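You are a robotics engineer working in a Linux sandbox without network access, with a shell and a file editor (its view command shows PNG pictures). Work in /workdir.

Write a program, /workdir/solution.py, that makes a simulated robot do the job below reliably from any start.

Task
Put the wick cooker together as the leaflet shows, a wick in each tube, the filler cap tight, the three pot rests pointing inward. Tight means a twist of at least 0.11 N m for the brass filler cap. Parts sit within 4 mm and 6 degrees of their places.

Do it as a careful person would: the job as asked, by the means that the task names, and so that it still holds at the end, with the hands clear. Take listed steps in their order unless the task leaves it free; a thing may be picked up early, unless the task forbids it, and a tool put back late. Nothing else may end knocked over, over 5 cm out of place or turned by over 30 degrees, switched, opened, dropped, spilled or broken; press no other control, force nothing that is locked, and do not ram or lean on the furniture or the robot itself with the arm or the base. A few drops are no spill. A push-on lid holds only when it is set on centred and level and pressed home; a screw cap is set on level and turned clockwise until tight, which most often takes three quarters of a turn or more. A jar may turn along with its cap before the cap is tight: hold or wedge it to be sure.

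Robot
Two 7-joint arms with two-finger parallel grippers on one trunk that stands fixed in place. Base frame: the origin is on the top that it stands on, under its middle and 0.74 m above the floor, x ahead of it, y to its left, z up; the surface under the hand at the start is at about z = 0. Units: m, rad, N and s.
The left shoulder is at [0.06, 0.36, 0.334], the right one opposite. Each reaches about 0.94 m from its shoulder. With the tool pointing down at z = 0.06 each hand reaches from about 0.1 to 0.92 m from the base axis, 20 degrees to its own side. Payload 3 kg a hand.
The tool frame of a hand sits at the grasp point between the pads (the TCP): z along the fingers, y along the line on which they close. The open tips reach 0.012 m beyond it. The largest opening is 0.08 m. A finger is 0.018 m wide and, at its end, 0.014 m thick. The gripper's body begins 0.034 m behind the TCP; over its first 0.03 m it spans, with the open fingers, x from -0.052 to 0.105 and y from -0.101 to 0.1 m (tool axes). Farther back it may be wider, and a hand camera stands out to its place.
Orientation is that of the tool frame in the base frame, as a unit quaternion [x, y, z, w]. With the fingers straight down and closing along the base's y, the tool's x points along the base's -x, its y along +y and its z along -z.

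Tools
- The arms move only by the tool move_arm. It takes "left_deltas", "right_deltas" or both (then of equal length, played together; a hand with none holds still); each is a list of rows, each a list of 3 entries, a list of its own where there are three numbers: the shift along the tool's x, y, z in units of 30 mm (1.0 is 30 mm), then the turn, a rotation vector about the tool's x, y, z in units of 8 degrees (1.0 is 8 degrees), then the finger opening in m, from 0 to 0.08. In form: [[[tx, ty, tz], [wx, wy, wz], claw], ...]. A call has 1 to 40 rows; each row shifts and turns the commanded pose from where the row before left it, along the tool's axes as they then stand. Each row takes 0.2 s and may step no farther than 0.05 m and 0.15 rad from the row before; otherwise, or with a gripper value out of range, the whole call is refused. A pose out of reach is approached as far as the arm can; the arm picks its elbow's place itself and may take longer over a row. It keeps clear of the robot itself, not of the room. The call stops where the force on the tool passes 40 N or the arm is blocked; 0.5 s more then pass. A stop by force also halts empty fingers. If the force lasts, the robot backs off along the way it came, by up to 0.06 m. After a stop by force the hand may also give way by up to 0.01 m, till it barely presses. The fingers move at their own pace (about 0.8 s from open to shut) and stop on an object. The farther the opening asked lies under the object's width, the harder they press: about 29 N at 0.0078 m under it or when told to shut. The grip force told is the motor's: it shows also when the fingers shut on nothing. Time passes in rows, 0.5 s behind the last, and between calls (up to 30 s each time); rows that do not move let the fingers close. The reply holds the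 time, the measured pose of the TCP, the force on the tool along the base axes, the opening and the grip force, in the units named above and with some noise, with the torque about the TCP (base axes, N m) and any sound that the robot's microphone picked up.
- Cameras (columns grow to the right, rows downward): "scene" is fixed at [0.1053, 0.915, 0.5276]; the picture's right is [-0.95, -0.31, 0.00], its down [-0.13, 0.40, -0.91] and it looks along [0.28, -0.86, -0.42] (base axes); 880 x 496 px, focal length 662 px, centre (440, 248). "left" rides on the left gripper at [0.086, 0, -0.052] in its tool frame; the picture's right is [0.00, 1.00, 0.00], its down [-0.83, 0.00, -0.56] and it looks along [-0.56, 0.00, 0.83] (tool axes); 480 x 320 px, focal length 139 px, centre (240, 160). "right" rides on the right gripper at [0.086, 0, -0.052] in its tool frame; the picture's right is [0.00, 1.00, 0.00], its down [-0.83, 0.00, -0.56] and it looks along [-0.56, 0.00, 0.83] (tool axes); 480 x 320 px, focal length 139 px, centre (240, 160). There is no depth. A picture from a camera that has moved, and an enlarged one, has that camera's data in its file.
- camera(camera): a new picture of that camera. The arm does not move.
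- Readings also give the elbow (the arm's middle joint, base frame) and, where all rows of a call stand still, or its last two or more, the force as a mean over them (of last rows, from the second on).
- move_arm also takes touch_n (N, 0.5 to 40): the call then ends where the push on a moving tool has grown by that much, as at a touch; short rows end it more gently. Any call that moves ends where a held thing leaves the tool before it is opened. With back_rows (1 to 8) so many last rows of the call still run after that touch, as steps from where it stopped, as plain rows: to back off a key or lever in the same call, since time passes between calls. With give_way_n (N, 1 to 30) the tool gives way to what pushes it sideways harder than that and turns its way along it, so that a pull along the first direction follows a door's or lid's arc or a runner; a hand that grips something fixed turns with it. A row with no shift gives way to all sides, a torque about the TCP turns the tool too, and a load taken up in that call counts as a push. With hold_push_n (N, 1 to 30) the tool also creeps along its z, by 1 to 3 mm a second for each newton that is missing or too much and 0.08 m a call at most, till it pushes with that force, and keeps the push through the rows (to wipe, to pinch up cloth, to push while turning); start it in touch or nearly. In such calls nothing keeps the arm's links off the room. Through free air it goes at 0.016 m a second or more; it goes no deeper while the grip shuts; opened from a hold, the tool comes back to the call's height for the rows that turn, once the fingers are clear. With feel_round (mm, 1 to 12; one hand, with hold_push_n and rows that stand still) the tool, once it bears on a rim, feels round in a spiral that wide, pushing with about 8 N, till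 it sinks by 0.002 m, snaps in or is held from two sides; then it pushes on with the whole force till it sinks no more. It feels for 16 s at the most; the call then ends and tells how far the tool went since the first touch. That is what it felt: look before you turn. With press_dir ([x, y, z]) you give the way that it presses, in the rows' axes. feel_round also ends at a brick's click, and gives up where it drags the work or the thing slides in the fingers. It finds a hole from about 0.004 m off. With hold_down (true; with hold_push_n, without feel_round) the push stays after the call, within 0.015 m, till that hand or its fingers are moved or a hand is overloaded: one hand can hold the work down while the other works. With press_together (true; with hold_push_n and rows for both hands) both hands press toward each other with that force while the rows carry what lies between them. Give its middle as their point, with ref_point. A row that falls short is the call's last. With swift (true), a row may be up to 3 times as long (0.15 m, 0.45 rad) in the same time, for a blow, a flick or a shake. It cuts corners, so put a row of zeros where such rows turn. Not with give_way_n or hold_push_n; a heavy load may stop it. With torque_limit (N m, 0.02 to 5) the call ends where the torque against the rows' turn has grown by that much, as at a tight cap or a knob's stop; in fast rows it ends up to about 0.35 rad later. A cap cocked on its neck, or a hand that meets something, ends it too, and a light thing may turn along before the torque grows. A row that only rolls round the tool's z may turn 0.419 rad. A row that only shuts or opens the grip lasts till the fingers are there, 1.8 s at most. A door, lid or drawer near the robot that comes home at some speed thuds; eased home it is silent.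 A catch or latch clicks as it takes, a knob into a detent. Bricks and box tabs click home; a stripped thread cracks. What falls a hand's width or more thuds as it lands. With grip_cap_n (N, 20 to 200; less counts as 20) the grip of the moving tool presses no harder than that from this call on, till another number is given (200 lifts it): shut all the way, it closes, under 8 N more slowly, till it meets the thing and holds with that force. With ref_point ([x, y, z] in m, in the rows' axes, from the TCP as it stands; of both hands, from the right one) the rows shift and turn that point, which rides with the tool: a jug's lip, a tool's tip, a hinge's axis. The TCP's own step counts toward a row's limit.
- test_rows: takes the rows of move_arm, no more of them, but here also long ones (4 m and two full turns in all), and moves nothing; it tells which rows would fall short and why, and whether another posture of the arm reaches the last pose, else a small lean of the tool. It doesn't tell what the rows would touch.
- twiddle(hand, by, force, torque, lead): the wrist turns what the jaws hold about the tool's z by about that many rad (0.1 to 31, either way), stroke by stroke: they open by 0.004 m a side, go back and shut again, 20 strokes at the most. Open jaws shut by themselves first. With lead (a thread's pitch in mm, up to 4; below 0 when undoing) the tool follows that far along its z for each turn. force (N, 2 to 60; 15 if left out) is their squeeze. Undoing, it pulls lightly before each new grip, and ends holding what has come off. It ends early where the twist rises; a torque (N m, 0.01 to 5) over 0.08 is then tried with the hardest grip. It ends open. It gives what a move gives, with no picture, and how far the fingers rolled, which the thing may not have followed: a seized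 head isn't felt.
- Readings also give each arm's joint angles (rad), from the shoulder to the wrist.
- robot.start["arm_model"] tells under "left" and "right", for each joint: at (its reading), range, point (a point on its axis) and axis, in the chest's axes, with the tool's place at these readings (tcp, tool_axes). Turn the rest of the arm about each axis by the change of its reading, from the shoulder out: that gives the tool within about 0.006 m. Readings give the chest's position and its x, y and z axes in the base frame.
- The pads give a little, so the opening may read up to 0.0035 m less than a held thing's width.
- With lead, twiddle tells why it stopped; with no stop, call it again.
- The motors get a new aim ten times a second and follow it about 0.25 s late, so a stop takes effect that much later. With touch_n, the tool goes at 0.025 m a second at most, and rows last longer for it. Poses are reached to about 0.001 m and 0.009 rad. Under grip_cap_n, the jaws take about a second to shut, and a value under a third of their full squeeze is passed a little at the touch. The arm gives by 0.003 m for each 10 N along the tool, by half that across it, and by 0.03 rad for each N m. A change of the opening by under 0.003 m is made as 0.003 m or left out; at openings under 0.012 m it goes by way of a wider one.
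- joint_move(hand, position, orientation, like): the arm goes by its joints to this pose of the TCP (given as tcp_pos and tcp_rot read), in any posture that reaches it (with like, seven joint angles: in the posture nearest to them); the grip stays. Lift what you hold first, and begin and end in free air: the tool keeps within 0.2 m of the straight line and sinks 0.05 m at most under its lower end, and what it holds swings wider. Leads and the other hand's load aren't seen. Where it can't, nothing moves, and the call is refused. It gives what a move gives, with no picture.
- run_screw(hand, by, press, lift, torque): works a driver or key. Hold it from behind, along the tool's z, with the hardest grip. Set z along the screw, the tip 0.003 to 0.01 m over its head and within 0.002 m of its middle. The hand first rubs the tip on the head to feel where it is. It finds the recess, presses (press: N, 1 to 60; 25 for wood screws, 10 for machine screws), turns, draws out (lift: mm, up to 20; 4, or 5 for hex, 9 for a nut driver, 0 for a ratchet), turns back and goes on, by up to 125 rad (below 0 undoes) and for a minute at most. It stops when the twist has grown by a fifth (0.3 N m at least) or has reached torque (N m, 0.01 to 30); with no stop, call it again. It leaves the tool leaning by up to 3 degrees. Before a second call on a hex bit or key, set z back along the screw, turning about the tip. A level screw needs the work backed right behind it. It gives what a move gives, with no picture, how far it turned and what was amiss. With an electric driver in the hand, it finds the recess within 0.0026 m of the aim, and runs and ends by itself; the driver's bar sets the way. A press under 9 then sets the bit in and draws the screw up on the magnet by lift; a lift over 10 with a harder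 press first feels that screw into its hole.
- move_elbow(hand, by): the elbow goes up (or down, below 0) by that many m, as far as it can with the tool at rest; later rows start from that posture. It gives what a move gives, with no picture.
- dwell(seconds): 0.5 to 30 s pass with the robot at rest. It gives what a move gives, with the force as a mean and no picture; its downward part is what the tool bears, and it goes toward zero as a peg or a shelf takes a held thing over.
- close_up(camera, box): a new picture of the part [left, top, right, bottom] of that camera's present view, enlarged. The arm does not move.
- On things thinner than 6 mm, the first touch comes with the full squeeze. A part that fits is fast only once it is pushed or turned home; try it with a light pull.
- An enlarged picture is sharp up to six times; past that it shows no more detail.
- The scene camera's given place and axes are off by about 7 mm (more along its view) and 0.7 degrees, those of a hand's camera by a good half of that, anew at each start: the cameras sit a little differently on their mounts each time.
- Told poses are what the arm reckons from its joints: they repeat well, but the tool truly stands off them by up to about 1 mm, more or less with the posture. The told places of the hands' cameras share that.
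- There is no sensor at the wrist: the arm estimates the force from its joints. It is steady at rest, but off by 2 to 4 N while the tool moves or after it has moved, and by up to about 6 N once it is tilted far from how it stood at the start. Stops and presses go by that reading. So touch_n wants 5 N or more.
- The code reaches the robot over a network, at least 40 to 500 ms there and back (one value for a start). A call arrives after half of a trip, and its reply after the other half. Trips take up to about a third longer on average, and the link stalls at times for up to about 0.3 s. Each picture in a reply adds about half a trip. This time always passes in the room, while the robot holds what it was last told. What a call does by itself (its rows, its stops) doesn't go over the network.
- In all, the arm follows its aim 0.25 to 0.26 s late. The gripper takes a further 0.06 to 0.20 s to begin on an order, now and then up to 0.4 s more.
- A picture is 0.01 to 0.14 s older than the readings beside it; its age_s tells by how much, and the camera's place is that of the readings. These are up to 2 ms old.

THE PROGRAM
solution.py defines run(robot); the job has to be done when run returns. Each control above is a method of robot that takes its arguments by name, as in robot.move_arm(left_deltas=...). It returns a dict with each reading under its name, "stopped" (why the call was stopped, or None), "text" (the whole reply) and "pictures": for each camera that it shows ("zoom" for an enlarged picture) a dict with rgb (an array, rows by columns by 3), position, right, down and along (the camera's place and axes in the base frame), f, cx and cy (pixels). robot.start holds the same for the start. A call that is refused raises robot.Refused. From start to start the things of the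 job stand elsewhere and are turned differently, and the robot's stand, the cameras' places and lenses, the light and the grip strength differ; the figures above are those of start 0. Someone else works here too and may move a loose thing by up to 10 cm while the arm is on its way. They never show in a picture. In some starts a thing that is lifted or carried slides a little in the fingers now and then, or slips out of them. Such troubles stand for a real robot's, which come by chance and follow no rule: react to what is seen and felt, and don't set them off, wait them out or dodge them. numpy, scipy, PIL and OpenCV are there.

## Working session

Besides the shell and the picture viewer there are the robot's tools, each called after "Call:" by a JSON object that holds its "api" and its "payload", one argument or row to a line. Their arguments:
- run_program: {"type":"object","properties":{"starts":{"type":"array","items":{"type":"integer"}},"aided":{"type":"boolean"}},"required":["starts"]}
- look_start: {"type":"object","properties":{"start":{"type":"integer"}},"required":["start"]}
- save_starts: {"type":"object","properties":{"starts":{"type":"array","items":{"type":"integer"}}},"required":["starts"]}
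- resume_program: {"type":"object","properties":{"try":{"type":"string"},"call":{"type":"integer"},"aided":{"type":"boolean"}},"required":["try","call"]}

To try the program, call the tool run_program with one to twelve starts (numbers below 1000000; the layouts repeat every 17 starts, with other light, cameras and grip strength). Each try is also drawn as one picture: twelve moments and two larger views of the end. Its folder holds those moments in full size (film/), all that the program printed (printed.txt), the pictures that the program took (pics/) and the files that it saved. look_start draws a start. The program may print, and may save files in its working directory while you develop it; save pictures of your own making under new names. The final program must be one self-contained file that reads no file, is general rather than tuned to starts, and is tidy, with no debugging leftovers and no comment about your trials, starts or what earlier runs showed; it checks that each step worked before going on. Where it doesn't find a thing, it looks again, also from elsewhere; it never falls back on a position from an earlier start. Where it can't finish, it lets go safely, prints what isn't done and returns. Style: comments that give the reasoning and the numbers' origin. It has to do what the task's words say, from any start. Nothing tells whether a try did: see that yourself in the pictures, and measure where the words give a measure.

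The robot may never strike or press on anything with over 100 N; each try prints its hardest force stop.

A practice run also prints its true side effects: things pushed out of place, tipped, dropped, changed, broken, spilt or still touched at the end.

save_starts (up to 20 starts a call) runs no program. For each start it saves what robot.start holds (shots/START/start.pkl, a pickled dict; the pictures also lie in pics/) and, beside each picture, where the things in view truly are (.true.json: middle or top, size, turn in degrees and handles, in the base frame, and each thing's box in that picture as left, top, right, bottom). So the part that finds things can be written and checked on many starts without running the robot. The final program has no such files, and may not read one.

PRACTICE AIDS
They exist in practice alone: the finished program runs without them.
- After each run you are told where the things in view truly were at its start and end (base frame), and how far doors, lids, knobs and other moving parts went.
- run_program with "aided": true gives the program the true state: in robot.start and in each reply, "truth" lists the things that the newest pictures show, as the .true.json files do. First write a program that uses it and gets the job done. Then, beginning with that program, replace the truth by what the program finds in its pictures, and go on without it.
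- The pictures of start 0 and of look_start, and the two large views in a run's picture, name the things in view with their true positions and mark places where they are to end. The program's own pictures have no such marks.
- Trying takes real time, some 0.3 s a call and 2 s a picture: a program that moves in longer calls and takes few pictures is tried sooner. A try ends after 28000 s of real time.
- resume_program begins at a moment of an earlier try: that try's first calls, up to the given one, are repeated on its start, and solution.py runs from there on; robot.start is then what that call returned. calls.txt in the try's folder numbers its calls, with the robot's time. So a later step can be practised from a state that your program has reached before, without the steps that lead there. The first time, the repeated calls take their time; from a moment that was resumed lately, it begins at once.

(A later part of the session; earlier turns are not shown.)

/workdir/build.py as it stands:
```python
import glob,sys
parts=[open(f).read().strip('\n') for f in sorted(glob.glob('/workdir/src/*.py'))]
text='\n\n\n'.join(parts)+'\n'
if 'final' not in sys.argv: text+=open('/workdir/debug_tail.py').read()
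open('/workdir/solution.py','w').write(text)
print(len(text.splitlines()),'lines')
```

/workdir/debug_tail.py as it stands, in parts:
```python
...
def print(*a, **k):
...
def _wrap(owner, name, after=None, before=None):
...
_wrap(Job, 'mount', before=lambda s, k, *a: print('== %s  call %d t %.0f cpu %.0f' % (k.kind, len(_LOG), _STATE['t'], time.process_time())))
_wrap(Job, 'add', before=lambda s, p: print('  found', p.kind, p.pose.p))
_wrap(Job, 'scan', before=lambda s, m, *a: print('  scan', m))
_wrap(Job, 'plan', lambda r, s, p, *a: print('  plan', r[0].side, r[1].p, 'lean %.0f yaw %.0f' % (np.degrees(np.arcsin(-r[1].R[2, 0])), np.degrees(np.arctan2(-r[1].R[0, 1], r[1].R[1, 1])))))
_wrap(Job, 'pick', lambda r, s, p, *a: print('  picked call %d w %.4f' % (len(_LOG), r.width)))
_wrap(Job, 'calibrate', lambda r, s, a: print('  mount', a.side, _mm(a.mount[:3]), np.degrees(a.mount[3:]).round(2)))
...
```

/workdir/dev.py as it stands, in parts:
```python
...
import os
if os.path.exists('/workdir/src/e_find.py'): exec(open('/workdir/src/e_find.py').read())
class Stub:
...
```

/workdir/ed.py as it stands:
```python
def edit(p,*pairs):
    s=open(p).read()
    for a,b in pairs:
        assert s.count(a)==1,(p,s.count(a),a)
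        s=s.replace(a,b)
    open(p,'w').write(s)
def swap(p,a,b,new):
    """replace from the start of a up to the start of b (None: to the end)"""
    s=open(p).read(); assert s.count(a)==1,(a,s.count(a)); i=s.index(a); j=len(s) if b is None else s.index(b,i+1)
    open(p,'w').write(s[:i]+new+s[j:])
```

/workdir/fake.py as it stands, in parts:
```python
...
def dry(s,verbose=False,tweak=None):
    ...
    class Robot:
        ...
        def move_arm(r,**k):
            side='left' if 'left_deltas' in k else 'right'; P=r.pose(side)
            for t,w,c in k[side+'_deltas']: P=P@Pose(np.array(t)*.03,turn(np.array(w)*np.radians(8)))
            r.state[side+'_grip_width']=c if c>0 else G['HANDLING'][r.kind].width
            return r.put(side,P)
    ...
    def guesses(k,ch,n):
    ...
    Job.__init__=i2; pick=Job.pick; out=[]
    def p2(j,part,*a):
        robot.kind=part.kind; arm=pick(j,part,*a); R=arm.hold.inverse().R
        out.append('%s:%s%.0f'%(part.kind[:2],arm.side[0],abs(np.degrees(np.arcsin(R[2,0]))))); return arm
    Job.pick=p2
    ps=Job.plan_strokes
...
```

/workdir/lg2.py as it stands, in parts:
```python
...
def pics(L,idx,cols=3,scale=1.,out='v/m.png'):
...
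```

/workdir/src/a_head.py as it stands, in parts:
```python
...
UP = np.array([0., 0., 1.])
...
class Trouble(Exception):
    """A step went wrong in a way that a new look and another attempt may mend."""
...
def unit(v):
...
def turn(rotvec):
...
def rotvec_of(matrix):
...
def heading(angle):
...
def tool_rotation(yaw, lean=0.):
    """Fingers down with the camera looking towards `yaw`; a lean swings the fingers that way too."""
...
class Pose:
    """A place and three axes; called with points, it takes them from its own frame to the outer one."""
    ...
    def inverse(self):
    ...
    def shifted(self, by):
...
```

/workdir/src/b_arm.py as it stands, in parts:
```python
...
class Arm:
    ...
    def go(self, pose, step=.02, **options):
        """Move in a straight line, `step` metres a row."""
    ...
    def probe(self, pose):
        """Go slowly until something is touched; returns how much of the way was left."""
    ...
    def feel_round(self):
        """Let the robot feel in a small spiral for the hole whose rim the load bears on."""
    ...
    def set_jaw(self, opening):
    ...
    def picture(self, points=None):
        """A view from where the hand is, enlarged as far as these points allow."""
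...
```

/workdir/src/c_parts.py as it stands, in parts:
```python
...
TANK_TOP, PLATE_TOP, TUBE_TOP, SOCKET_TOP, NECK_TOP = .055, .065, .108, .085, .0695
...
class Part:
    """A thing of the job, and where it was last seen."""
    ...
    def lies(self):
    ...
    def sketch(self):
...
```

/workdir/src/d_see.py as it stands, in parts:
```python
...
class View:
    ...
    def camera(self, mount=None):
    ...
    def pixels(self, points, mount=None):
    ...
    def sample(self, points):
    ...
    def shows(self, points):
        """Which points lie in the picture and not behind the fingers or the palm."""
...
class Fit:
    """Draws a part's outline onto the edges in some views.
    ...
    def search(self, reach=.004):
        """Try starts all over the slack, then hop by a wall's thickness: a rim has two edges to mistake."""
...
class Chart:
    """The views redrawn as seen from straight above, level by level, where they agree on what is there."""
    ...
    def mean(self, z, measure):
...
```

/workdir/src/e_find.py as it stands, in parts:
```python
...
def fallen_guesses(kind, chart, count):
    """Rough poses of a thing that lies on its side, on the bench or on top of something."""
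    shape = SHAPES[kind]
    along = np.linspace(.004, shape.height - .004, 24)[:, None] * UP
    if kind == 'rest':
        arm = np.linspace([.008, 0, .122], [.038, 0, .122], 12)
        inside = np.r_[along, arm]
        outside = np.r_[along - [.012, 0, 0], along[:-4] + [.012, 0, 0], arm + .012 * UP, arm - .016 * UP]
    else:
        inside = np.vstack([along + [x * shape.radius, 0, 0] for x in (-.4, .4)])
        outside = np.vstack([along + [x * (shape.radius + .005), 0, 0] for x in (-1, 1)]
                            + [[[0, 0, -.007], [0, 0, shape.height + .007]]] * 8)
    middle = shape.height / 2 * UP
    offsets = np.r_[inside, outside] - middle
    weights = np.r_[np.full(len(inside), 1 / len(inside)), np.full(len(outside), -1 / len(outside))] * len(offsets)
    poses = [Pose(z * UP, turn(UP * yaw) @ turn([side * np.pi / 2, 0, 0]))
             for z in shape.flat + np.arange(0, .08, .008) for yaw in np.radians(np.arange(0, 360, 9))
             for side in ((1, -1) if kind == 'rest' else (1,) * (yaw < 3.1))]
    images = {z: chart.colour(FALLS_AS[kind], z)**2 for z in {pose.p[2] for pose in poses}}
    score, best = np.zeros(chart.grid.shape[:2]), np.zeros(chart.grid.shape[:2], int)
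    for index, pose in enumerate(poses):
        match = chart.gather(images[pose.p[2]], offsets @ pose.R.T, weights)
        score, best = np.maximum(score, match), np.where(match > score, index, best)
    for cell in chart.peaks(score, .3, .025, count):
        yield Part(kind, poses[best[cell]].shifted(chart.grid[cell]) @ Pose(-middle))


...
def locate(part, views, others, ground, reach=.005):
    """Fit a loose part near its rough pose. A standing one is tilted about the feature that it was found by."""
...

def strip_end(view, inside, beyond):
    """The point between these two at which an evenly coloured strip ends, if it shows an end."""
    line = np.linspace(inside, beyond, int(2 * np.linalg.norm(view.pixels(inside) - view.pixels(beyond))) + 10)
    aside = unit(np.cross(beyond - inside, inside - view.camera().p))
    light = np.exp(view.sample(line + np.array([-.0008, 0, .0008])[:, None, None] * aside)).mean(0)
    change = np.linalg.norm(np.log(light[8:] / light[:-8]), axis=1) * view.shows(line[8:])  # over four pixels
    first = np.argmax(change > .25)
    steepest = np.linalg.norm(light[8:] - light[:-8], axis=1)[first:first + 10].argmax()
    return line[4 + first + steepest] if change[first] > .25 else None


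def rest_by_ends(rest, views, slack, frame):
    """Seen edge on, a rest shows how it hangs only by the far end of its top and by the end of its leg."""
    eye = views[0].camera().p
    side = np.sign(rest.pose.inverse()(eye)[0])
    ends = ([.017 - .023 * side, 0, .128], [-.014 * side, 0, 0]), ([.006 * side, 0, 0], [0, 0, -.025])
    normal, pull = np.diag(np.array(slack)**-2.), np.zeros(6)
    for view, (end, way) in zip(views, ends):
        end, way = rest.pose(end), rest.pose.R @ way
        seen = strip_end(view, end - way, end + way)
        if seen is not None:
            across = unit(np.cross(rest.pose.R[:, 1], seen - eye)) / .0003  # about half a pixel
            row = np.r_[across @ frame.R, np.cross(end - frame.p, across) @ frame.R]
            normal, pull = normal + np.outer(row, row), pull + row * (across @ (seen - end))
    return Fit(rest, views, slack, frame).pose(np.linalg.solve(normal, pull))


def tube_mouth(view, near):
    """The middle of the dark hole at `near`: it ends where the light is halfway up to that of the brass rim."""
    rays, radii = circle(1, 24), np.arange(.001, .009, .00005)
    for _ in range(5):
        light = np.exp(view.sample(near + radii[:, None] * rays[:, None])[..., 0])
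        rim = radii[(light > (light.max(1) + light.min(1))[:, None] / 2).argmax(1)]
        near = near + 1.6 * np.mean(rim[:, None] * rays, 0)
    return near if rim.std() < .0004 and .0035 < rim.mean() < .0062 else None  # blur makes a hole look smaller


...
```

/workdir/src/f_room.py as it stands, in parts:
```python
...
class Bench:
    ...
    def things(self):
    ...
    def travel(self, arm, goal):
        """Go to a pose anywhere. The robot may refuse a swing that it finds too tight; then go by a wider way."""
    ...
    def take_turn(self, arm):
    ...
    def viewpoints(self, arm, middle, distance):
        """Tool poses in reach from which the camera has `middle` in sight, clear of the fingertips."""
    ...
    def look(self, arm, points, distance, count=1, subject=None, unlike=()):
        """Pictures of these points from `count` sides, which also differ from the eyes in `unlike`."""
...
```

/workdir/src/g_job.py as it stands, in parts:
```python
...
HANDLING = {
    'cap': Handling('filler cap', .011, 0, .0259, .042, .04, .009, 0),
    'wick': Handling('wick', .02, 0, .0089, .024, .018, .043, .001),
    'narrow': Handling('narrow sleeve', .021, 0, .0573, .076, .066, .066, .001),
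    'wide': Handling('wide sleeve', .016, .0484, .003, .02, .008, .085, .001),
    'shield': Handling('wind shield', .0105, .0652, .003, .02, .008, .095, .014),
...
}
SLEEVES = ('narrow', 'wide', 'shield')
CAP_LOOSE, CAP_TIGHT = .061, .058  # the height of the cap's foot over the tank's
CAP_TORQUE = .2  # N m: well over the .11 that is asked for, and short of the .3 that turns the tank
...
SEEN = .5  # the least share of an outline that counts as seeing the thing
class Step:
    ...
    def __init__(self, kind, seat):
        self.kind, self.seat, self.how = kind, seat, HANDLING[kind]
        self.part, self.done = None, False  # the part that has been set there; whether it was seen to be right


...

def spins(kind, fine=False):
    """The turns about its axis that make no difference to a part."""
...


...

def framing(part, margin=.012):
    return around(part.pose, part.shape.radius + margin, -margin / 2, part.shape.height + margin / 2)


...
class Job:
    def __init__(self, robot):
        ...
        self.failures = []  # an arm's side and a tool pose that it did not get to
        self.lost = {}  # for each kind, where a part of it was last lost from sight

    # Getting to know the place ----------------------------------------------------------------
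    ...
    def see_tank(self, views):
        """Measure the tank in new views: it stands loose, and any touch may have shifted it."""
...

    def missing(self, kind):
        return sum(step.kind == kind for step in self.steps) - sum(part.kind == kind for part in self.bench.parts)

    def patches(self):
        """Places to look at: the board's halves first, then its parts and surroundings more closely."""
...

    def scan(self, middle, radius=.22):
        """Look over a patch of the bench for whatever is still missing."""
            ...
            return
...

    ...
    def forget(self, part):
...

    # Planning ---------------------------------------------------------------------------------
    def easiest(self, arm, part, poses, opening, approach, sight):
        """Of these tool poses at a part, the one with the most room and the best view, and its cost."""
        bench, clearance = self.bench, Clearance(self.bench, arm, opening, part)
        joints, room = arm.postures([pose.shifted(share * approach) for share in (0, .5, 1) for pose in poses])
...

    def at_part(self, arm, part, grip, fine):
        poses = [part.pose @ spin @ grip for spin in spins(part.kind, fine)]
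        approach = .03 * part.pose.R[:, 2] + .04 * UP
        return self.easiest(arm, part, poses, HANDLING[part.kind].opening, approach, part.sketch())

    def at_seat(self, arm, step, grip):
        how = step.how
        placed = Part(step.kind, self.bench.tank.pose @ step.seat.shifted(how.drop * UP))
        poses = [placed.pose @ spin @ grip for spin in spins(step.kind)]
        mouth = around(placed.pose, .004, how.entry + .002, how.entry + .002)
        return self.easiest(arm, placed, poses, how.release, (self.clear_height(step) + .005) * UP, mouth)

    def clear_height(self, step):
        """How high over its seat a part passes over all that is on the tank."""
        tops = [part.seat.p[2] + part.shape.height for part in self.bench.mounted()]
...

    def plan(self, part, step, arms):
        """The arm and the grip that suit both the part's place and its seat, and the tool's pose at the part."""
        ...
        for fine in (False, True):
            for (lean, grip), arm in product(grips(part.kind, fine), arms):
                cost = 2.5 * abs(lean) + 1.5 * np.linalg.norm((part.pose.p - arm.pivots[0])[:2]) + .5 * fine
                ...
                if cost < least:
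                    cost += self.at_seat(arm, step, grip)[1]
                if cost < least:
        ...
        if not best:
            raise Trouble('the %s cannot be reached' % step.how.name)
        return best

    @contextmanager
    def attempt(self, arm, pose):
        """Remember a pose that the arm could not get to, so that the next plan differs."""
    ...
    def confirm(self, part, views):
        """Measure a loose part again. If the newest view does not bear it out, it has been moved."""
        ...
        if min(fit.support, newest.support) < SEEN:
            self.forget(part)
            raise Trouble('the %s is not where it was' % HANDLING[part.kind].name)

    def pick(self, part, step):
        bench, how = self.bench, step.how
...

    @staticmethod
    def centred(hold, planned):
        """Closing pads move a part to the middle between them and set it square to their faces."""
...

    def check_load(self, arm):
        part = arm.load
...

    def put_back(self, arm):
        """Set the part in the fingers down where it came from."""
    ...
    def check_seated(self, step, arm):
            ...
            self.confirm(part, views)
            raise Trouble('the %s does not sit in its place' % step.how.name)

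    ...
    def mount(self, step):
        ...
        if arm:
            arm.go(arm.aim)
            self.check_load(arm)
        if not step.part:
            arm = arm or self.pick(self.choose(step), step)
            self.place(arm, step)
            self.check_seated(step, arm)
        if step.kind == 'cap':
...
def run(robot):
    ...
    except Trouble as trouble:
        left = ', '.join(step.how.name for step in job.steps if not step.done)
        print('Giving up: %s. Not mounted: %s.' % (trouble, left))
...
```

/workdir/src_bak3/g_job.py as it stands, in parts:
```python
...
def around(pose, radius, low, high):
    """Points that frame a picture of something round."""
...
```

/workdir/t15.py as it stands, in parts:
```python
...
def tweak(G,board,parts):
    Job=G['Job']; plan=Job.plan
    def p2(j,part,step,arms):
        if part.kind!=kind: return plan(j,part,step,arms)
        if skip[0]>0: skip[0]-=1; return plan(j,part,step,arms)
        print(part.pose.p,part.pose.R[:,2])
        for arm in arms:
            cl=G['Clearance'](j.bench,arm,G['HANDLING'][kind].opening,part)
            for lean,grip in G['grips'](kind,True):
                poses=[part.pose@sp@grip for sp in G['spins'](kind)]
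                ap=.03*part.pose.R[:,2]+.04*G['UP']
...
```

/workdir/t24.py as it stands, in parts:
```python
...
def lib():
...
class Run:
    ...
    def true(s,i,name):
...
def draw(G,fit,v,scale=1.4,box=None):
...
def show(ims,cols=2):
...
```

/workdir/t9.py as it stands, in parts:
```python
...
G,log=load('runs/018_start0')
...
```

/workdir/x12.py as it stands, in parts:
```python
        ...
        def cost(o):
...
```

```bash
cd /workdir && python - <<'E'
from ed import *
p='src/g_job.py'
edit(p,("SLEEVES = ('narrow', 'wide', 'shield')\n",'''# A fallen part is taken aslant, and so set in aslant: it is held farther down, and let go higher up.
FALLEN = {
    'wick': HANDLING['wick']._replace(depth=.032, drop=.013),
    'narrow': HANDLING['narrow'],
    'rest': HANDLING['rest']._replace(depth=.045, width=.012, opening=.028, release=.018, drop=.015),
}
SLEEVES = ('narrow', 'wide', 'shield')
'''),
("        self.kind, self.seat, self.how = kind, seat, HANDLING[kind]\n",
 "        self.kind, self.seat, self.name = kind, seat, HANDLING[kind].name\n        self.how = HANDLING[kind]\n"),
("        self.lost = {}  # for each kind, where a part of it was last lost from sight\n",""))
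swap(p,'def spins(kind','def framing(','''def handling(part):
    return (FALLEN if part.lies() else HANDLING)[part.kind]


def spins(kind, fine=False):
    """The turns about its axis that make no difference to a part."""
    degrees = 360 if kind == 'rest' else 3 if fine else 15
    return [Pose(R=turn(UP * angle)) for angle in np.radians(np.arange(0, 360, degrees))]


def upper_side(part):
    """The angle about a lying part's axis at which its upper side is."""
    x, y, _ = UP @ part.pose.R
    return np.arctan2(y, x * (part.kind != 'rest'))


def end_for_end(part):
    middle = Pose(part.shape.height / 2 * UP)
    return middle @ Pose(R=turn(np.pi * heading(upper_side(part)))) @ middle.inverse()


def grips(part, fine=False):
    """Ways to hold a part, as the tool's lean and its pose in the part's frame; fine ones are for tight spots."""
    how, side = handling(part), upper_side(part)
    depth = max(how.depth - .005, .007) if fine else how.depth
    if part.lies():  # the hand's leans at the part and at the seat add up to a right angle
        ways = [(side + np.pi * (lean > 0), lean) for lean in np.radians(np.outer(np.arange(44, 77, 8), [1, -1]).ravel())]
    else:
        leans = np.radians(sorted(np.arange(-48, 49, 8 if fine else 12), key=abs))
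        ways = [(yaw, lean) for lean in leans for yaw in ((0, np.pi) if how.wall or part.kind == 'rest' else (0,))]
    for yaw, lean in ways:
        # The middle of the pads, such that a fingertip's lowest corner is at the wanted depth.
        R, cos, sin = tool_rotation(yaw, lean), np.cos(lean), abs(np.sin(lean))
        pads = (part.shape.height - depth + .007 * cos + .009 * sin) * UP + [0, how.wall, 0]
        if part.lies():  # and such that the fingertips stay just off what it lies on
            pads += max(.007 * sin + .009 * cos + .0005 - part.shape.flat, 0) * heading(side)
        yield lean, Pose(pads - .005 * R[:, 2], R)


def way_out(part):
    """From a grip on the part to where the open fingers are clear of it."""
    return (part.shape.flat + .025) * UP if part.lies() else (handling(part).depth + .015) * part.pose.R[:, 2]


''')
swap(p,'    def missing(self, kind):','    def patches(','''    def missing(self, kind):
        return sum(step.kind == kind for step in self.steps) - sum(part.kind == kind for part in self.bench.things())

''')
swap(p,'    def scan(self, middle','    # Planning ---','''    def scan(self, middle, radius=.22, fallen=None):
        """Look over a patch of the bench for whatever is missing; of the kind `fallen` also for lying ones."""
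        bench = self.bench
        arm = max(self.arms, key=lambda arm: (not arm.load, len(bench.viewpoints(arm, middle, .33)[0])))
        views = bench.look(arm, around(Pose(middle), radius, 0, .06), .33, 3)
        if len(views) < 2:
            return
        chart = Chart(views, middle, radius + .08)
        for kind in filter(self.missing, HANDLING):
            for guess in guesses(kind, chart, 12):
                self.try_guess(guess, views)
        if fallen in FALLEN and self.missing(fallen):
            for guess in fallen_guesses(fallen, chart, 6):
                self.try_guess(guess, views)

    def try_guess(self, guess, views):
        bench, kind = self.bench, guess.kind
        if guess.lies():
            taken = any(np.linalg.norm(guess.middle() - thing.middle()) < .02 for thing in bench.things())
        else:
            taken = any(np.linalg.norm((guess.pose.p - thing.pose.p)[:2]) < (.1 if thing is bench.tank else .02)
                        for thing in bench.things())
        if taken or not self.missing(kind):
            return
        fit = locate(guess, views, bench.things(), bench.ground)
        if fit.support > (.65 if kind == 'rest' or guess.lies() else SEEN):  # thin things match any straight edge
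            bench.parts.append(Part(kind, fit.pose()))
            if kind in ('wick', 'rest') and not guess.lies():  # their holders stay behind
                bench.holders = np.r_[bench.holders, around(Pose(fit.pose().p), .01, .015, .026)]

    def loose(self, kind):
        return [part for part in self.bench.things() if part.kind == kind and not part.seat]

    def choose(self, step):
        """A loose part for the step, with a plan to take it. What was lost from sight is searched for first."""
        bench, patches = self.bench, self.patches()
        for part in [part for part in bench.parts if part.kind == step.kind and part.lost]:
            bench.parts.remove(part)
            spot = part.middle() * [1, 1, 0]
            self.scan(spot, .15, step.kind)
            patches.sort(key=lambda patch: np.linalg.norm(patch - spot))
        for patch in patches:
            if not self.loose(step.kind):
                self.scan(patch, .18, step.kind)
        # The nearest part first, but one that lies low is easier to take when the others are gone.
        seat = bench.tank.pose(step.seat.p)
        for part in sorted(self.loose(step.kind), key=lambda part: np.linalg.norm(part.pose.p - seat)
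                           + (part.lies() and part.middle()[2] < TANK_TOP)):
            with suppress(Trouble):
                return part, *self.plan(part, step, self.arms)
        raise Trouble('no %s was found within reach' % step.name)

''')
swap(p,'    def easiest(self','        bench, clearance = self.bench, Clearance','''    def easiest(self, arm, part, poses, opening, approach, sight):
        """Of these tool poses at a part, the one with the most room and the best view, and its cost."""
''')
swap(p,'    def at_part(self','    def clear_height(','''    def at_part(self, arm, part, grip, fine):
        alike = spins(part.kind, fine)
        if part.lies():
            alike = [Pose()] + [end_for_end(part)] * (part.kind != 'rest')
        poses = [part.pose @ change @ grip for change in alike]
        return self.easiest(arm, part, poses, handling(part).opening, way_out(part) + .04 * UP, part.sketch())

    def at_seat(self, arm, step, how, grip):
        placed = Part(step.kind, self.bench.tank.pose @ step.seat.shifted(how.drop * UP))
        poses = [placed.pose @ spin @ grip for spin in spins(step.kind)]
        mouth = around(placed.pose, .004, *2 * [how.entry - how.drop + .002])
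        return self.easiest(arm, placed, poses, how.release, (self.clear_height(step) + .005) * UP, mouth)

''')
edit(p,("product(grips(part.kind, fine), arms)","product(grips(part, fine), arms)"),
("cost += self.at_seat(arm, step, grip)[1]","cost += self.at_seat(arm, step, handling(part), grip)[1]"),
("""            raise Trouble('the %s cannot be reached' % step.how.name)
        return best
""","""            raise Trouble('the %s cannot be reached' % step.name)
        if best[1].R[:, 2] @ part.pose.R[:, 2] > 0:  # a lying part's top is the end that it is taken by
            part.pose = part.pose @ end_for_end(part)
        return best
"""),
("""            self.forget(part)
            raise Trouble('the %s is not where it was'""","""            part.lost = True
            raise Trouble('the %s is not where it was'"""))
swap(p,'    def pick(self, part, step):','    @staticmethod','''    def pick(self, step):
        bench = self.bench
        part, arm, grasp = self.choose(step)
        views = bench.look(arm, framing(part), .13 + part.shape.radius, 1, part, [grasp(arm.eye.p)])
        if views:
            self.confirm(part, views)
            arm, grasp = self.plan(part, step, [arm])
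        how, grip, out = handling(part), part.pose.inverse() @ grasp, way_out(part)
        arm.set_jaw(how.opening)
        with self.attempt(arm, grasp):
            bench.travel(arm, grasp.shifted(out))
        views.append(arm.picture(framing(part)))
        self.confirm(part, views)
        grasp = part.pose @ grip
        arm.go(grasp.shifted(out))
        try:
            with self.attempt(arm, grasp):
                if arm.probe(grasp) > .003:
                    raise Trouble('the fingers met something on the way to the %s' % how.name)
            self.confirm(part, views + [arm.picture(framing(part))])
            if abs(arm.set_jaw(0) - how.width) > .0016:
                raise Trouble('the jaws read %.4f m on the %s' % (arm.width, how.name))
        except Trouble:
            part.lost = True
            arm.set_jaw(how.opening)
            arm.go(arm.aim.shifted(out), .01)
            raise
        arm.load, arm.hold = part, self.centred(arm.tool.inverse() @ part.pose, grip.inverse())
        arm.source, arm.grip, step.how = part.pose, arm.width, how
        arm.go(arm.aim.shifted(.04 * UP), .008)
        return arm

''')
swap(p,'    def check_load(self, arm):','    def put_back(','''    def measure_load(self, arm):
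        """See how the part now sits in the fingers. It can sag or swing there, but it hardly moves sideways."""
        part, jaws = arm.load, arm.tool.R[:, 1]
        level = unit(np.cross(jaws, UP))
        frame = Pose(arm.tool.p, np.c_[level, jaws, np.cross(level, jaws)])
        slack = np.array([.0003, .0003, .003, .015, .06, .02])
        part.pose = arm.tool @ arm.hold
        views = [arm.picture(framing(part, .008))]
        if part.kind in ('wick', 'rest'):  # the far end of a long part tells most about its swing
            views.append(arm.picture(around(part.pose, .02, -.025, .025)))
        if part.kind == 'rest' and abs(jaws @ part.pose.R[:, 1]) > .9:
            part.pose = rest_by_ends(part, views, slack, frame)
            slack *= [0, 1, 0, 1, 0, 1]
        fit = Fit(part, views, slack, frame, self.bench.things()).search(.003)
        if fit.support < SEEN:
            raise Trouble('the %s cannot be made out in the fingers' % HANDLING[part.kind].name)
        arm.hold = arm.tool.inverse() @ fit.pose()

    def line_up(self, arm, step, seat):
        """Bring the load to this pose in the tank's frame, with both measured by the same camera."""
        tank = self.bench.tank
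        for _ in range(3):
            self.measure_load(arm)
            views = [arm.picture(framing(tank, .004))]
            if step.kind in ('cap', 'wick', 'rest'):
                views.append(arm.picture(around(tank.pose @ step.seat, .03, 0, step.how.entry)))
            self.see_tank(views)
            goal = tank.pose @ seat @ arm.hold.inverse()
            mend = arm.aim.inverse() @ goal
            arm.go(goal, .005)
            if np.linalg.norm(mend.p) < .003 and np.linalg.norm(rotvec_of(mend.R)) < .03:
                return

    def beside_socket(self, arm, step):
        """A rest stands as high beside its socket as in it, but there its leg shows down to the foot."""
        pose, inside = arm.tool @ arm.hold, step.how.entry - step.how.drop
        view = arm.picture(around(pose, .02, -.01, .06))
        facing = np.clip(pose.inverse()(view.camera().p), [-.006, -.0025, 0], [.006, .0025, 0])
        end = strip_end(view, pose(facing + (inside + .02) * UP), pose(facing - .015 * UP))
        return end is not None and pose.inverse()(end)[2] < inside / 3

    def insert(self, arm, step, seat):
        """From high over the seat, lower the load till it may be let go."""
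        how, high, low = step.how, self.clear_height(step), step.how.entry + .01

        def level(height):
            goal = self.bench.tank.pose @ seat.shifted(height * UP) @ arm.hold.inverse()
            return arm.aim.shifted((goal.p - arm.aim.p) * UP)

        self.line_up(arm, step, seat.shifted(high * UP))
        if high > low + .03:
            arm.go(level(low), .005, touch_n=10.)
            self.line_up(arm, step, seat.shifted(low * UP))
        short = arm.probe(level(how.drop))
        if .003 < short < how.entry - how.drop + .004 and step.kind not in SLEEVES:
            arm.feel_round()
            short = arm.probe(level(how.drop))
        if short > .003 or step.kind == 'rest' and self.beside_socket(arm, step):
            arm.go(level(high), .008)
            raise Trouble('the %s did not go into its seat' % how.name)

    def place(self, arm, step):
        bench, part, how = self.bench, arm.load, step.how
        bench.take_turn(arm)
        pose, _ = self.at_seat(arm, step, how, arm.hold.inverse())
        if not pose:
            raise Trouble('the seat of the %s cannot be reached' % how.name)
        seat = Pose(step.seat.p, (bench.tank.pose.inverse() @ pose @ arm.hold).R)
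        bench.travel(arm, pose.shifted((self.clear_height(step) - how.drop) * UP))
        with suppress(Slip):  # what slips out right over its seat may well drop into it
            self.insert(arm, step, seat)
        arm.set_jaw(how.release)
        arm.load, step.part = None, part
        part.seat, part.pose, part.lost = seat, bench.tank.pose @ seat, False
        under_arm = step.kind == 'rest' and how is FALLEN['rest']
        arm.go(arm.aim.shifted((how.depth + .025) * (-arm.aim.R[:, 2] if under_arm else UP)), .008)

''')
edit(p,("""            raise Trouble('the %s does not sit in its place' % step.how.name)""","""            raise Trouble('the %s does not sit in its place' % step.name)"""),
("""        if arm:
            arm.go(arm.aim)
            self.check_load(arm)
        if not step.part:
            arm = arm or self.pick(self.choose(step), step)
""","""        if not step.part:
            arm = arm or self.pick(step)
"""),("step.how.name for step in job.steps","step.name for step in job.steps"),
("        self.how = HANDLING[kind]\n","        self.how = None  # the handling of the part that was taken for it\n"))
edit('debug_tail.py',("_wrap(Job, 'add', before=lambda s, p: print('  found', p.kind, p.pose.p))\n",""),
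("lambda r, s, p, *a: print('  picked","lambda r, s, *a: print('  picked"))
edit('fake.py',("""    def p2(j,part,*a):
        robot.kind=part.kind; arm=pick(j,part,*a); R=arm.hold.inverse().R
        out.append('%s:%s%.0f'%(part.kind[:2],arm.side[0],abs(np.degrees(np.arcsin(R[2,0]))))); return arm
""","""    plan=Job.plan
    def pl2(j,part,*a):
        r=plan(j,part,*a); robot.w=G['handling'](part).width; return r
    Job.plan=pl2; G['rest_by_ends']=lambda r,*a: r.pose; Job.beside_socket=lambda *a: False
    G['fallen_guesses']=lambda k,ch,n: []
    def p2(j,step):
        arm=pick(j,step); R=arm.hold.inverse().R
        out.append('%s:%s%.0f'%(step.kind[:2],arm.side[0],abs(np.degrees(np.arcsin(R[2,0]))))); return arm
"""),("G['HANDLING'][r.kind].width","r.w"))
E
python build.py; python fake.py 1
```

```text
1739 lines
The cooker is put together.
1 ca:r0 tw:l2.0 wi:l0 wi:l12 wi:l0 wi:l0 wi:l0 wi:l0 na:r12 wi:l24 sh:l0 sp:l0 re:r0 re:r0 re:r0 calls 280 pics 143 43s
```

```bash
cd /workdir && cat > t30.py <<'E'
"""rest_by_ends on recorded in-hand pictures"""
from t24 import *
G=lib(); Pose,Part,Fit,unit=G['Pose'],G['Part'],G['Fit'],G['unit']; UP=G['UP']
for name in sys.argv[1:]:
    r=Run(G,name)
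    for m in re.finditer(r'fit #(\d+) measure_over_seat rest n2',r.debug):
        i=int(m.group(1)); views=[r.view(i-1),r.view(i)]; tool=views[0].tool
        part=Part('rest',tool@Pose([0,0,.12],np.diag([-1.,1,-1])))
        jaws=tool.R[:,1]; level=unit(np.cross(jaws,UP)); frame=Pose(tool.p,np.c_[level,jaws,np.cross(level,jaws)])
        slack=np.array([.0003,.0003,.003,.015,.06,.02])
        part.pose=G['rest_by_ends'](part,views,slack,frame); part.pose=G['rest_by_ends'](part,views,slack,frame)
        fit=Fit(part,views,slack*[0,1,0,1,0,1],frame).search(.003); P=fit.pose(); h=tool.inverse()@P
        t=min(r.true(i,'rest'),key=lambda t:np.linalg.norm(t['centre']-tool.p))
        print(name,i,'sup %.2f'%fit.support,'foot',(1000*h.p).round(1),'err',(1000*(P([.017,0,.064])-t['centre'])).round(1),'tilt %.1f/%s'%(np.degrees(np.arccos(P.R[2,2])),t['tilt']))
E
python t30.py 033:3 033:4 033:6
```

```text
033:3 369 sup 0.91 foot [ -2.4   0.1 120.9] err [0.3 0.8 0.1] tilt 0.1/1
033:3 375 sup 0.95 foot [ -4.8   0.2 125.7] err [ 0.2  0.9 -4.4] tilt 1.2/1
033:3 396 sup 0.93 foot [ -1.   0. 121.] err [-0.6  0.  -0.4] tilt 0.3/0
033:3 402 sup 0.90 foot [ -0.4   0.1 119.3] err [-0.6  0.4  0.6] tilt 0.1/0
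033:3 427 sup 0.86 foot [ -2.4  -0.2 121.3] err [ 0.4 -0.9 -0.6] tilt 0.3/0
033:3 433 sup 0.97 foot [ -2.2  -0.1 121.2] err [-0.1 -2.1 -0.5] tilt 0.8/1
033:4 411 sup 0.75 foot [  2.8  -0.2 119.6] err [ 0.7 -0.3  0.8] tilt 0.7/2
033:4 417 sup 0.78 foot [  3.1  -0.2 119.5] err [ 0.7 -0.3  1.2] tilt 1.6/3
033:4 429 sup 0.74 foot [  3.6  -0.1 119.3] err [ 0.3 -0.6  1.2] tilt 2.8/4
033:4 434 sup 0.78 foot [  3.6  -0.2 119.4] err [ 0.1 -0.2  0.9] tilt 7.1/9
033:4 440 sup 0.84 foot [  3.6   0.4 119.4] err [-0.6 -0.4  0.3] tilt 6.9/9
033:4 486 sup 0.80 foot [  5.8  -0.2 119.5] err [ 0.6 -0.2  0.2] tilt 3.0/4
033:4 492 sup 0.80 foot [  5.3  -0.2 119.8] err [ 1.   0.5 -0.2] tilt 3.6/5
033:4 540 sup 0.78 foot [ 12.6   0.1 117.2] err [-1.  -1.1  1.2] tilt 7.1/4
033:4 545 sup 0.79 foot [  6.3  -0.2 119.6] err [ 1.3  0.3 -0.1] tilt 0.5/1
033:4 551 sup 0.90 foot [  6.1   0.4 119.7] err [ 0.8  1.3 -0.4] tilt 0.3/1
033:6 374 sup 0.92 foot [ -0.1   0.1 119.5] err [-0.2  0.4  1.3] tilt 0.2/0
033:6 380 sup 0.96 foot [ -0.6   0.1 119.6] err [-0.1 -0.1  0.7] tilt 0.4/0
033:6 401 sup 0.92 foot [ -3.    0.1 119.2] err [ 0.3 -0.4  1.4] tilt 0.4/0
033:6 407 sup 0.89 foot [ -3.1   0.1 119.7] err [ 0.1  0.5 -0. ] tilt 0.4/0
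033:6 432 sup 0.95 foot [ -1.1  -0.  119.8] err [ 0.  -0.3 -0.5] tilt 0.5/0
033:6 438 sup 0.95 foot [ -0.9   0.2 119.9] err [ 0.  -0.2 -0.3] tilt 0.3/1
```

```bash
cd /workdir && cat > t31.py <<'E'
from t24 import *
G=lib(); unit=G['unit']; np.set_printoptions(linewidth=250)
for name,i in (('033:4',540),('033:4',486),('033:3',402),('033:6',432)):
    r=Run(G,name); view=r.view(i); inside,beyond=view.tool([.006,0,.10]),view.tool([.006,0,.145])
    line = np.linspace(inside, beyond, int(2 * np.linalg.norm(view.pixels(inside) - view.pixels(beyond))) + 10)
    aside = unit(np.cross(beyond - inside, inside - view.camera().p))
    light = np.exp(view.sample(line + np.array([-.0008, 0, .0008])[:, None, None] * aside)).mean(0)
    change = np.linalg.norm(np.log(light[8:] / light[:-8]), axis=1)
    print(name,i,len(line),(100*change[::3]).astype(int),light[5].round(),light[-5].round())
E
python t31.py
```

```text
033:4 540 172 [ 1  6  3  2  4  1  4  3  3  8  5  5  0  5  5  2  3  7  2  1  1  1  4  2  3  1  3  1  5  3  4  1  0  2  3  1  2  4  3  6 14 23 22 15 10  5  4  4  5  1  1  3  6  3  7] [42. 42. 43.] [33. 57. 45.]
033:4 486 172 [ 2  5  7  1  2  1  7  3  4  5  4  2  3  3  4  5  5  2  5  8  2  4  2  7  2  4  2  6  0  2  2  0  2  5  6  2  2  2 12 25 34 26  9  5  5  5  7  5  1  1  1  3  7  4  2] [43. 44. 44.] [38. 60. 49.]
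033:3 402 181 [  7   1   2   3   3   6   2   5   4   7   9   4   6   1   1   5   4   1   2   1   1   2  81 237 214  39  13   2   4   7   1  24  29   7   7   8  25 182 309 307 110  11   1   4   7  40  49  25   2   1   4   3   2   2   1   3   2   1] [40. 43. 42.] [46. 82. 65.]
033:6 432 176 [  0   0   2   1   2   1   1   1   1   1   0   2   1   1   2   1   0   0   0   4  18 118 128  68   8   4   4   3   0   3   0   4  12  34  94   6  88  78   4   4   6   3   1   2   0   2   6   8   9   6   1   0   0   3   6  10] [48. 53. 59.] [ 67. 101. 102.]
```

```bash
cd /workdir && python - <<'E'
from ed import *
swap('src/e_find.py','def strip_end(','def tube_mouth(','''def strip_end(view, inside, beyond):
    """The point between these two at which an evenly coloured strip ends, if it shows an end."""
    line = np.linspace(inside, beyond, int(np.linalg.norm(view.pixels(inside) - view.pixels(beyond))) + 10)
    aside = unit(np.cross(beyond - inside, inside - view.camera().p))
    light = cv2.blur(np.exp(view.sample(line + np.linspace(-.001, .001, 5)[:, None, None] * aside)), (3, 5))[2]
    change = np.linalg.norm(np.log(light[6:] / light[:-6]), axis=1) * view.shows(line[6:])
    first = np.argmax(change > .16)  # grain gives up to .08 over these six pixels
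    steepest = np.linalg.norm(light[6:] - light[:-6], axis=1)[first:first + 7].argmax()
    return line[3 + first + steepest] if change[first] > .16 else None


def rest_ends(rest, eye):
    """Seen edge on, a rest shows only two ends: that of its top and that of its leg. Each with a way across it."""
    side = np.sign(rest.pose.inverse()(eye)[0])
    ends = ([.017 - .023 * side, 0, .128], [-.014 * side, 0, 0]), ([.006 * side, 0, 0], [0, 0, -.025])
    return [(rest.pose(end), rest.pose.R @ way) for end, way in ends]


def rest_by_ends(rest, views, slack, frame):
    """How a rest hangs in its own plane, from a view of each of its two ends."""
    eye = views[0].camera().p
    normal, pull = np.diag(np.array(slack)**-2.), np.zeros(6)
    for view, (end, way) in zip(views, rest_ends(rest, eye)):
        seen = strip_end(view, end - way, end + way)
        if seen is not None:
            across = unit(np.cross(rest.pose.R[:, 1], seen - eye)) / .0003  # about a pixel
            row = np.r_[across @ frame.R, np.cross(end - frame.p, across) @ frame.R]
            normal, pull = normal + np.outer(row, row), pull + row * (across @ (seen - end))
    return Fit(rest, views, slack, frame).pose(np.linalg.solve(normal, pull))


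''')
swap('src/g_job.py',"        views = [arm.picture(framing(part, .008))]\n","        fit = Fit(part, views, slack, frame, self","""        if part.kind == 'rest' and abs(jaws @ part.pose.R[:, 1]) > .9:
            views = [arm.picture(np.array([end - 1.3 * way, end + 1.3 * way]))
                     for end, way in rest_ends(part, arm.tool(arm.eye.p))]
            part.pose = rest_by_ends(part, views, slack, frame)
            slack *= [0, 1, 0, 1, 0, 1]
        else:
            views = [arm.picture(framing(part, .008))]
            if part.kind in ('wick', 'rest'):  # the far end of a long part tells most about its swing
                views.append(arm.picture(around(part.pose, .02, -.02, .02)))
""")
E
sed -i 's/; part.pose=G\[.rest_by_ends.\](part,views,slack,frame)$//' t30.py; python t30.py 033:3 033:4 033:6 | cut -c1-75 | paste - - 
```

```text
033:3 369 sup 0.95 foot [ -4.2   0.1 124.4] err [ 0.8  1.5 -3.3] tilt 1.0/1	033:3 375 sup 0.96 foot [ -4.3   0.1 125. ] err [ 0.1  0.7 -3.8] tilt 1.0/1
033:3 396 sup 0.93 foot [ -1.1   0.  121.3] err [-0.6  0.  -0.8] tilt 0.3/0	033:3 402 sup 0.93 foot [ -3.1   0.2 124.7] err [-1.9 -0.1 -4.5] tilt 1.2/0
033:3 427 sup 0.86 foot [ -2.2  -0.2 121.2] err [ 0.4 -0.9 -0.6] tilt 0.2/0	033:3 433 sup 0.96 foot [ -2.2  -0.1 121.3] err [-0.  -2.1 -0.7] tilt 0.8/1
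033:4 411 sup 0.78 foot [  1.   -0.2 123.5] err [ 1.1  0.5 -2.9] tilt 0.2/2	033:4 417 sup 0.81 foot [  1.5  -0.2 123.4] err [ 0.9  0.5 -2.5] tilt 0.8/3
033:4 429 sup 0.72 foot [  2.   -0.1 122.7] err [ 0.6  0.  -1.9] tilt 2.1/4	033:4 434 sup 0.84 foot [  1.4  -0.2 124.2] err [ 0.4  0.6 -3.7] tilt 6.2/9
033:4 440 sup 0.83 foot [  2.2   0.  122.7] err [-0.2 -0.  -2.8] tilt 6.5/9	033:4 486 sup 0.78 foot [  5.   -0.2 121. ] err [ 0.7  0.2 -1.2] tilt 2.6/4
033:4 492 sup 0.79 foot [  4.3  -0.1 121.6] err [ 1.1  0.9 -1.8] tilt 3.2/5	033:4 540 sup 0.77 foot [  5.3  -0.  121.2] err [ 0.8  1.8 -1.6] tilt 3.7/4
033:4 545 sup 0.76 foot [  5.7  -0.2 120.7] err [ 1.5  0.6 -1.1] tilt 0.7/1	033:4 551 sup 0.85 foot [  5.3   0.5 121.2] err [ 1.   1.6 -1.7] tilt 0.7/1
033:6 374 sup 0.89 foot [ -1.8   0.  123.1] err [ 0.3  1.  -2. ] tilt 1.0/0	033:6 380 sup 0.95 foot [ -2.3   0.1 123.2] err [ 0.4  0.5 -2.7] tilt 1.2/0
033:6 401 sup 0.92 foot [ -3.1   0.1 119.3] err [ 0.2 -0.4  1.2] tilt 0.4/0	033:6 407 sup 0.95 foot [ -5.3   0.2 124.3] err [-0.8  0.2 -4.4] tilt 1.4/0
033:6 432 sup 0.95 foot [ -1.1   0.  119.7] err [ 0.  -0.3 -0.4] tilt 0.5/0	033:6 438 sup 0.94 foot [ -1.1   0.2 120.2] err [ 0.1 -0.3 -0.6] tilt 0.3/1
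```

```bash
cd /workdir && python - <<'E'
from ed import *
edit('src/e_find.py',('''    first = np.argmax(change > .16)  # grain gives up to .08 over these six pixels
''','''    marked = change > .11 + 2 * change[:len(change) // 5].mean()  # more than the strip's own grain and sheen
    first = np.argmax(marked)
'''),("if change[first] > .16 else None","if marked.any() else None"))
E
python t30.py 033:3 033:4 033:6 | cut -c1-75 | paste - - 
```

```text
033:3 369 sup 0.93 foot [ -2.6   0.1 121. ] err [ 0.4  0.9 -0.1] tilt 0.2/1	033:3 375 sup 0.98 foot [ -2.3   0.1 120.9] err [-0.4 -0.   0.1] tilt 0.1/1
033:3 396 sup 0.95 foot [ -0.4   0.  120. ] err [-0.3  0.1  0.5] tilt 0.2/0	033:3 402 sup 0.85 foot [ -0.9   0.1 119.9] err [-0.8  0.4  0. ] tilt 0.1/0
033:3 427 sup 0.86 foot [ -2.2  -0.2 121.2] err [ 0.4 -0.9 -0.6] tilt 0.2/0	033:3 433 sup 0.96 foot [ -2.2  -0.1 121.3] err [-0.  -2.1 -0.7] tilt 0.8/1
033:4 411 sup 0.77 foot [  2.7  -0.2 119.7] err [ 0.8 -0.3  0.7] tilt 0.6/2	033:4 417 sup 0.79 foot [  3.1  -0.2 119.7] err [ 0.6 -0.2  1. ] tilt 1.6/3
033:4 429 sup 0.74 foot [  3.5  -0.1 119.3] err [ 0.3 -0.6  1.2] tilt 2.8/4	033:4 434 sup 0.77 foot [  3.4  -0.2 119.4] err [ 0.1 -0.1  0.9] tilt 7.0/9
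033:4 440 sup 0.84 foot [  3.7   0.3 119.4] err [-0.6 -0.5  0.3] tilt 7.0/9	033:4 486 sup 0.79 foot [  5.6  -0.2 119.6] err [ 0.6 -0.1  0.1] tilt 2.9/4
033:4 492 sup 0.82 foot [  5.1  -0.1 119.9] err [ 1.   0.5 -0.2] tilt 3.5/5	033:4 540 sup 0.79 foot [  5.9  -0.1 119.8] err [ 0.8  1.6 -0.2] tilt 3.9/4
033:4 545 sup 0.80 foot [  6.1  -0.2 119.7] err [ 1.4  0.4 -0.2] tilt 0.6/1	033:4 551 sup 0.90 foot [  5.9   0.4 119.8] err [ 0.9  1.4 -0.4] tilt 0.4/1
033:6 374 sup 0.92 foot [ -0.2   0.1 119.7] err [-0.2  0.4  1.2] tilt 0.2/0	033:6 380 sup 0.96 foot [ -0.6   0.1 119.6] err [-0.1 -0.1  0.8] tilt 0.4/0
033:6 401 sup 0.92 foot [ -3.1   0.1 119.3] err [ 0.2 -0.4  1.2] tilt 0.4/0	033:6 407 sup 0.90 foot [ -3.    0.1 119.7] err [ 0.2  0.5 -0.1] tilt 0.3/0
033:6 432 sup 0.95 foot [ -1.1   0.  119.7] err [ 0.  -0.3 -0.4] tilt 0.5/0	033:6 438 sup 0.94 foot [ -1.    0.2 119.9] err [ 0.  -0.2 -0.3] tilt 0.2/1
```

```bash
cd /workdir && cat > t32.py <<'E'
"""fallen_guesses + locate on recorded scans: t32.py RUN:START kind firstcall [lastcall]"""
from t24 import *
import time
G=lib(); Pose,Part,Fit=G['Pose'],G['Part'],G['Fit']; UP=G['UP']
name,kind,first=sys.argv[1],sys.argv[2],int(sys.argv[3]); last=int(sys.argv[4]) if len(sys.argv)>4 else 1e9
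r=Run(G,name); pics=[i for i,(n,k,x) in enumerate(r.L) if n in('camera','close_up') and first<=i<=last]
T=r.L[0][2].get('truth'); ims=[]
lf=[t for t in T if 'cotton wick' in t['name']]; Rb=G['turn'](UP*np.radians(lf[0]['yaw']+90)); board=Pose(np.mean([t['centre'] for t in lf],0)*[1,1,0]-Rb@[-.085,-.218,0],Rb)
ground=lambda p: .008*np.all(np.abs(board.inverse()(p)[:2])<[.15,.36])
for j in range(0,len(pics)-2,3):
    views=[r.view(i) for i in pics[j:j+3]]
    A=sum(np.eye(3)-np.outer(d,d) for d in [G['unit'](v.camera().R@np.r_[(np.array([240,160])-v.centre)/v.f,1]) for v in views])
    b=sum((np.eye(3)-np.outer(d,d))@v.camera().p for v in views for d in [G['unit'](v.camera().R@np.r_[(np.array([240,160])-v.centre)/v.f,1])])
    middle=np.linalg.solve(A,b)*[1,1,0]; t0=time.time()
    chart=G['Chart'](views,middle,.26); ts=[t for v in views for t in r.true(v.n,kind) if t['tilt']>40]
    print(pics[j:j+3],middle,'true',{tuple(t['centre'])+(t['tilt'],) for t in ts})
    for g in G['fallen_guesses'](kind,chart,6):
        fit=G['locate'](g,views,[],ground); P=fit.pose(); mid=P([.017,0,.064] if kind=='rest' else [0,0,g.shape.height/2])
        e=min([1000*(mid-t['centre']) for t in ts],key=np.linalg.norm) if ts else mid
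        print('   guess',(1000*g.middle()).round(),'sup %.2f'%fit.support,'err',e.round(1),'tilt %.1f'%np.degrees(np.arccos(P.R[2,2])))
        if fit.support>.6 and len(ims)<12:
            for v in views:
                px=v.pixels(P(fit.part.shape.skin)); m=px.mean(0); h=max(np.ptp(px,axis=0)/[3,2])*.9+3
                box=np.clip(np.r_[m-h*np.array([3,2]),m+h*np.array([3,2])],0,[480,320,480,320]).astype(int)
                if (box[2:]-box[:2]).min()>5: ims.append(draw(G,fit,v,.85,box))
    print('   %.1fs'%(time.time()-t0))
if ims: show(ims,3)
E
python t32.py 032:5 wick 291 330
```

```text
[293, 295, 297] [ 0.25 -0.25 -0.  ] true {(0.275, -0.173, 0.013, 90)}Traceback (most recent call last):
  File "/workdir/t32.py", line 17, in <module>
    for g in G['fallen_guesses'](kind,chart,6):
             ~~~~~~~~~~~~~~~~~~~^^^^^^^^^^^^^^
  File "src", line 746, in fallen_guesses
TypeError: can't multiply sequence by non-int of type 'numpy.bool'
```

View /workdir/v/m.png

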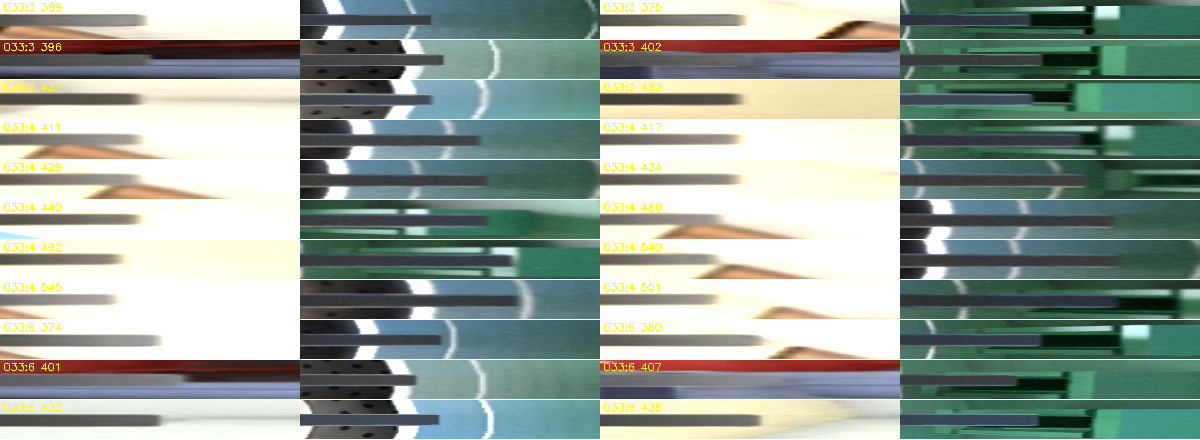

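```bash
cd /workdir && python - <<'E'
from ed import *
swap('src/e_find.py',"    poses = [Pose(z * UP, turn(UP * yaw) @ turn([side","    images = {z","""    sides, yaws = ((1, -1), np.arange(0, 360, 9)) if kind == 'rest' else ((1,), np.arange(0, 180, 9))
    poses = [Pose(z * UP, turn(UP * yaw) @ turn([side * np.pi / 2, 0, 0]))
             for z, yaw, side in product(shape.flat + np.arange(0, .08, .008), np.radians(yaws), sides)]
""")
E
python t32.py 032:5 wick 291 335
```

```text
[293, 295, 297] [ 0.25 -0.25 -0.  ] true {(0.275, -0.173, 0.013, 90)}
   guess [ 275. -174.   12.] sup 0.77 err [ 0.5  1.5 -0.6] tilt 90.0
   guess [ 385. -404.    4.] sup 0.64 err [ 109.  -236.5   -8.6] tilt 90.0
   guess [ 393. -380.   12.] sup 0.65 err [ 120.8 -211.7    6.2] tilt 88.9
   guess [ 121. -388.    4.] sup 0.35 err [-152.4 -216.9   -8.6] tilt 90.0
   guess [ 125. -338.    4.] sup 0.36 err [-147.4 -172.3   -8.5] tilt 90.0
   guess [307. -82.  44.] sup 0.64 err [34.6 87.5 28.8] tilt 82.9
   5.4s
[301, 304, 306] [ 0.33 -0.24 -0.  ] true {(0.275, -0.173, 0.013, 90)}
   guess [ 272. -177.   12.] sup 0.79 err [-1.7 -1.1 -0.5] tilt 90.0
   guess [ 424. -415.   36.] sup 0.69 err [ 155.4 -238.7   18.5] tilt 84.5
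   guess [ 414. -391.   52.] sup 0.56 err [ 140.  -220.9   39.6] tilt 88.7
   guess [ 400. -425.   12.] sup 0.55 err [ 126.1 -250.6   -8.5] tilt 90.0
   guess [ 420. -447.    4.] sup 0.59 err [ 147.  -274.1   -8.3] tilt 80.1
   guess [ 522. -393.   12.] sup 0.66 err [ 245.  -225.6    9.1] tilt 95.8
   4.2s
[310, 313, 315] [ 0.16 -0.18  0.  ] true {(0.275, -0.173, 0.013, 90)}
   guess [ 275. -175.   12.] sup 0.86 err [ 0.9  0.7 -0.4] tilt 90.0
   guess [ 125. -357.    4.] sup 0.44 err [-147.  -186.8   -8.6] tilt 90.0
   guess [ 119. -329.    4.] sup 0.35 err [-155.6 -155.8   -8.5] tilt 90.0
   guess [ 119. -387.    4.] sup 0.46 err [-154.  -213.2  -14.6] tilt 89.9
   guess [  93. -421.    4.] sup 0.28 err [-180.4 -251.2   -8.4] tilt 90.0
   guess [  49. -435.    4.] sup 0.17 err [-225.6 -265.    -8.5] tilt 90.0
   5.5s
[319, 322, 324] [ 0.37 -0.21 -0.  ] true {(0.275, -0.173, 0.013, 90)}
   guess [ 273. -176.   12.] sup 0.79 err [-0.5 -0.7 -0.1] tilt 90.0
   guess [ 519. -390.   20.] sup 0.57 err [ 246.9 -217.6   14.5] tilt 92.1
   guess [ 375. -410.   12.] sup 0.47 err [ 103.4 -236.5   -8.6] tilt 90.0
   guess [ 485. -382.    4.] sup 0.57 err [ 212.3 -209.2   -8.8] tilt 90.0
   guess [ 541. -452.    4.] sup 0.59 err [ 259.1 -280.7  -19.3] tilt 90.8
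   guess [ 497. -404.   36.] sup 0.62 err [ 221.3 -229.5   28.9] tilt 84.8
   5.4s
[326, 329, 331] [ 0.16 -0.4   0.  ] true {(0.275, -0.173, 0.013, 90)}
   guess [ 387. -396.   12.] sup 0.70 err [ 116.9 -217.8    2.2] tilt 83.9
   guess [ 361. -402.   20.] sup 0.56 err [  91.  -231.5   14.1] tilt 82.1
   guess [ 117. -328.    4.] sup 0.29 err [-158.1 -153.2   -8.5] tilt 90.0
   guess [ 125. -360.    4.] sup 0.38 err [-149.5 -188.3   -8.5] tilt 90.0
   guess [ 117. -390.    4.] sup 0.36 err [-151.6 -218.4   -8.5] tilt 90.0
   guess [  45. -274.   12.] sup 0.39 err [-231.4 -101.1   -2. ] tilt 89.0
   6.1s
```

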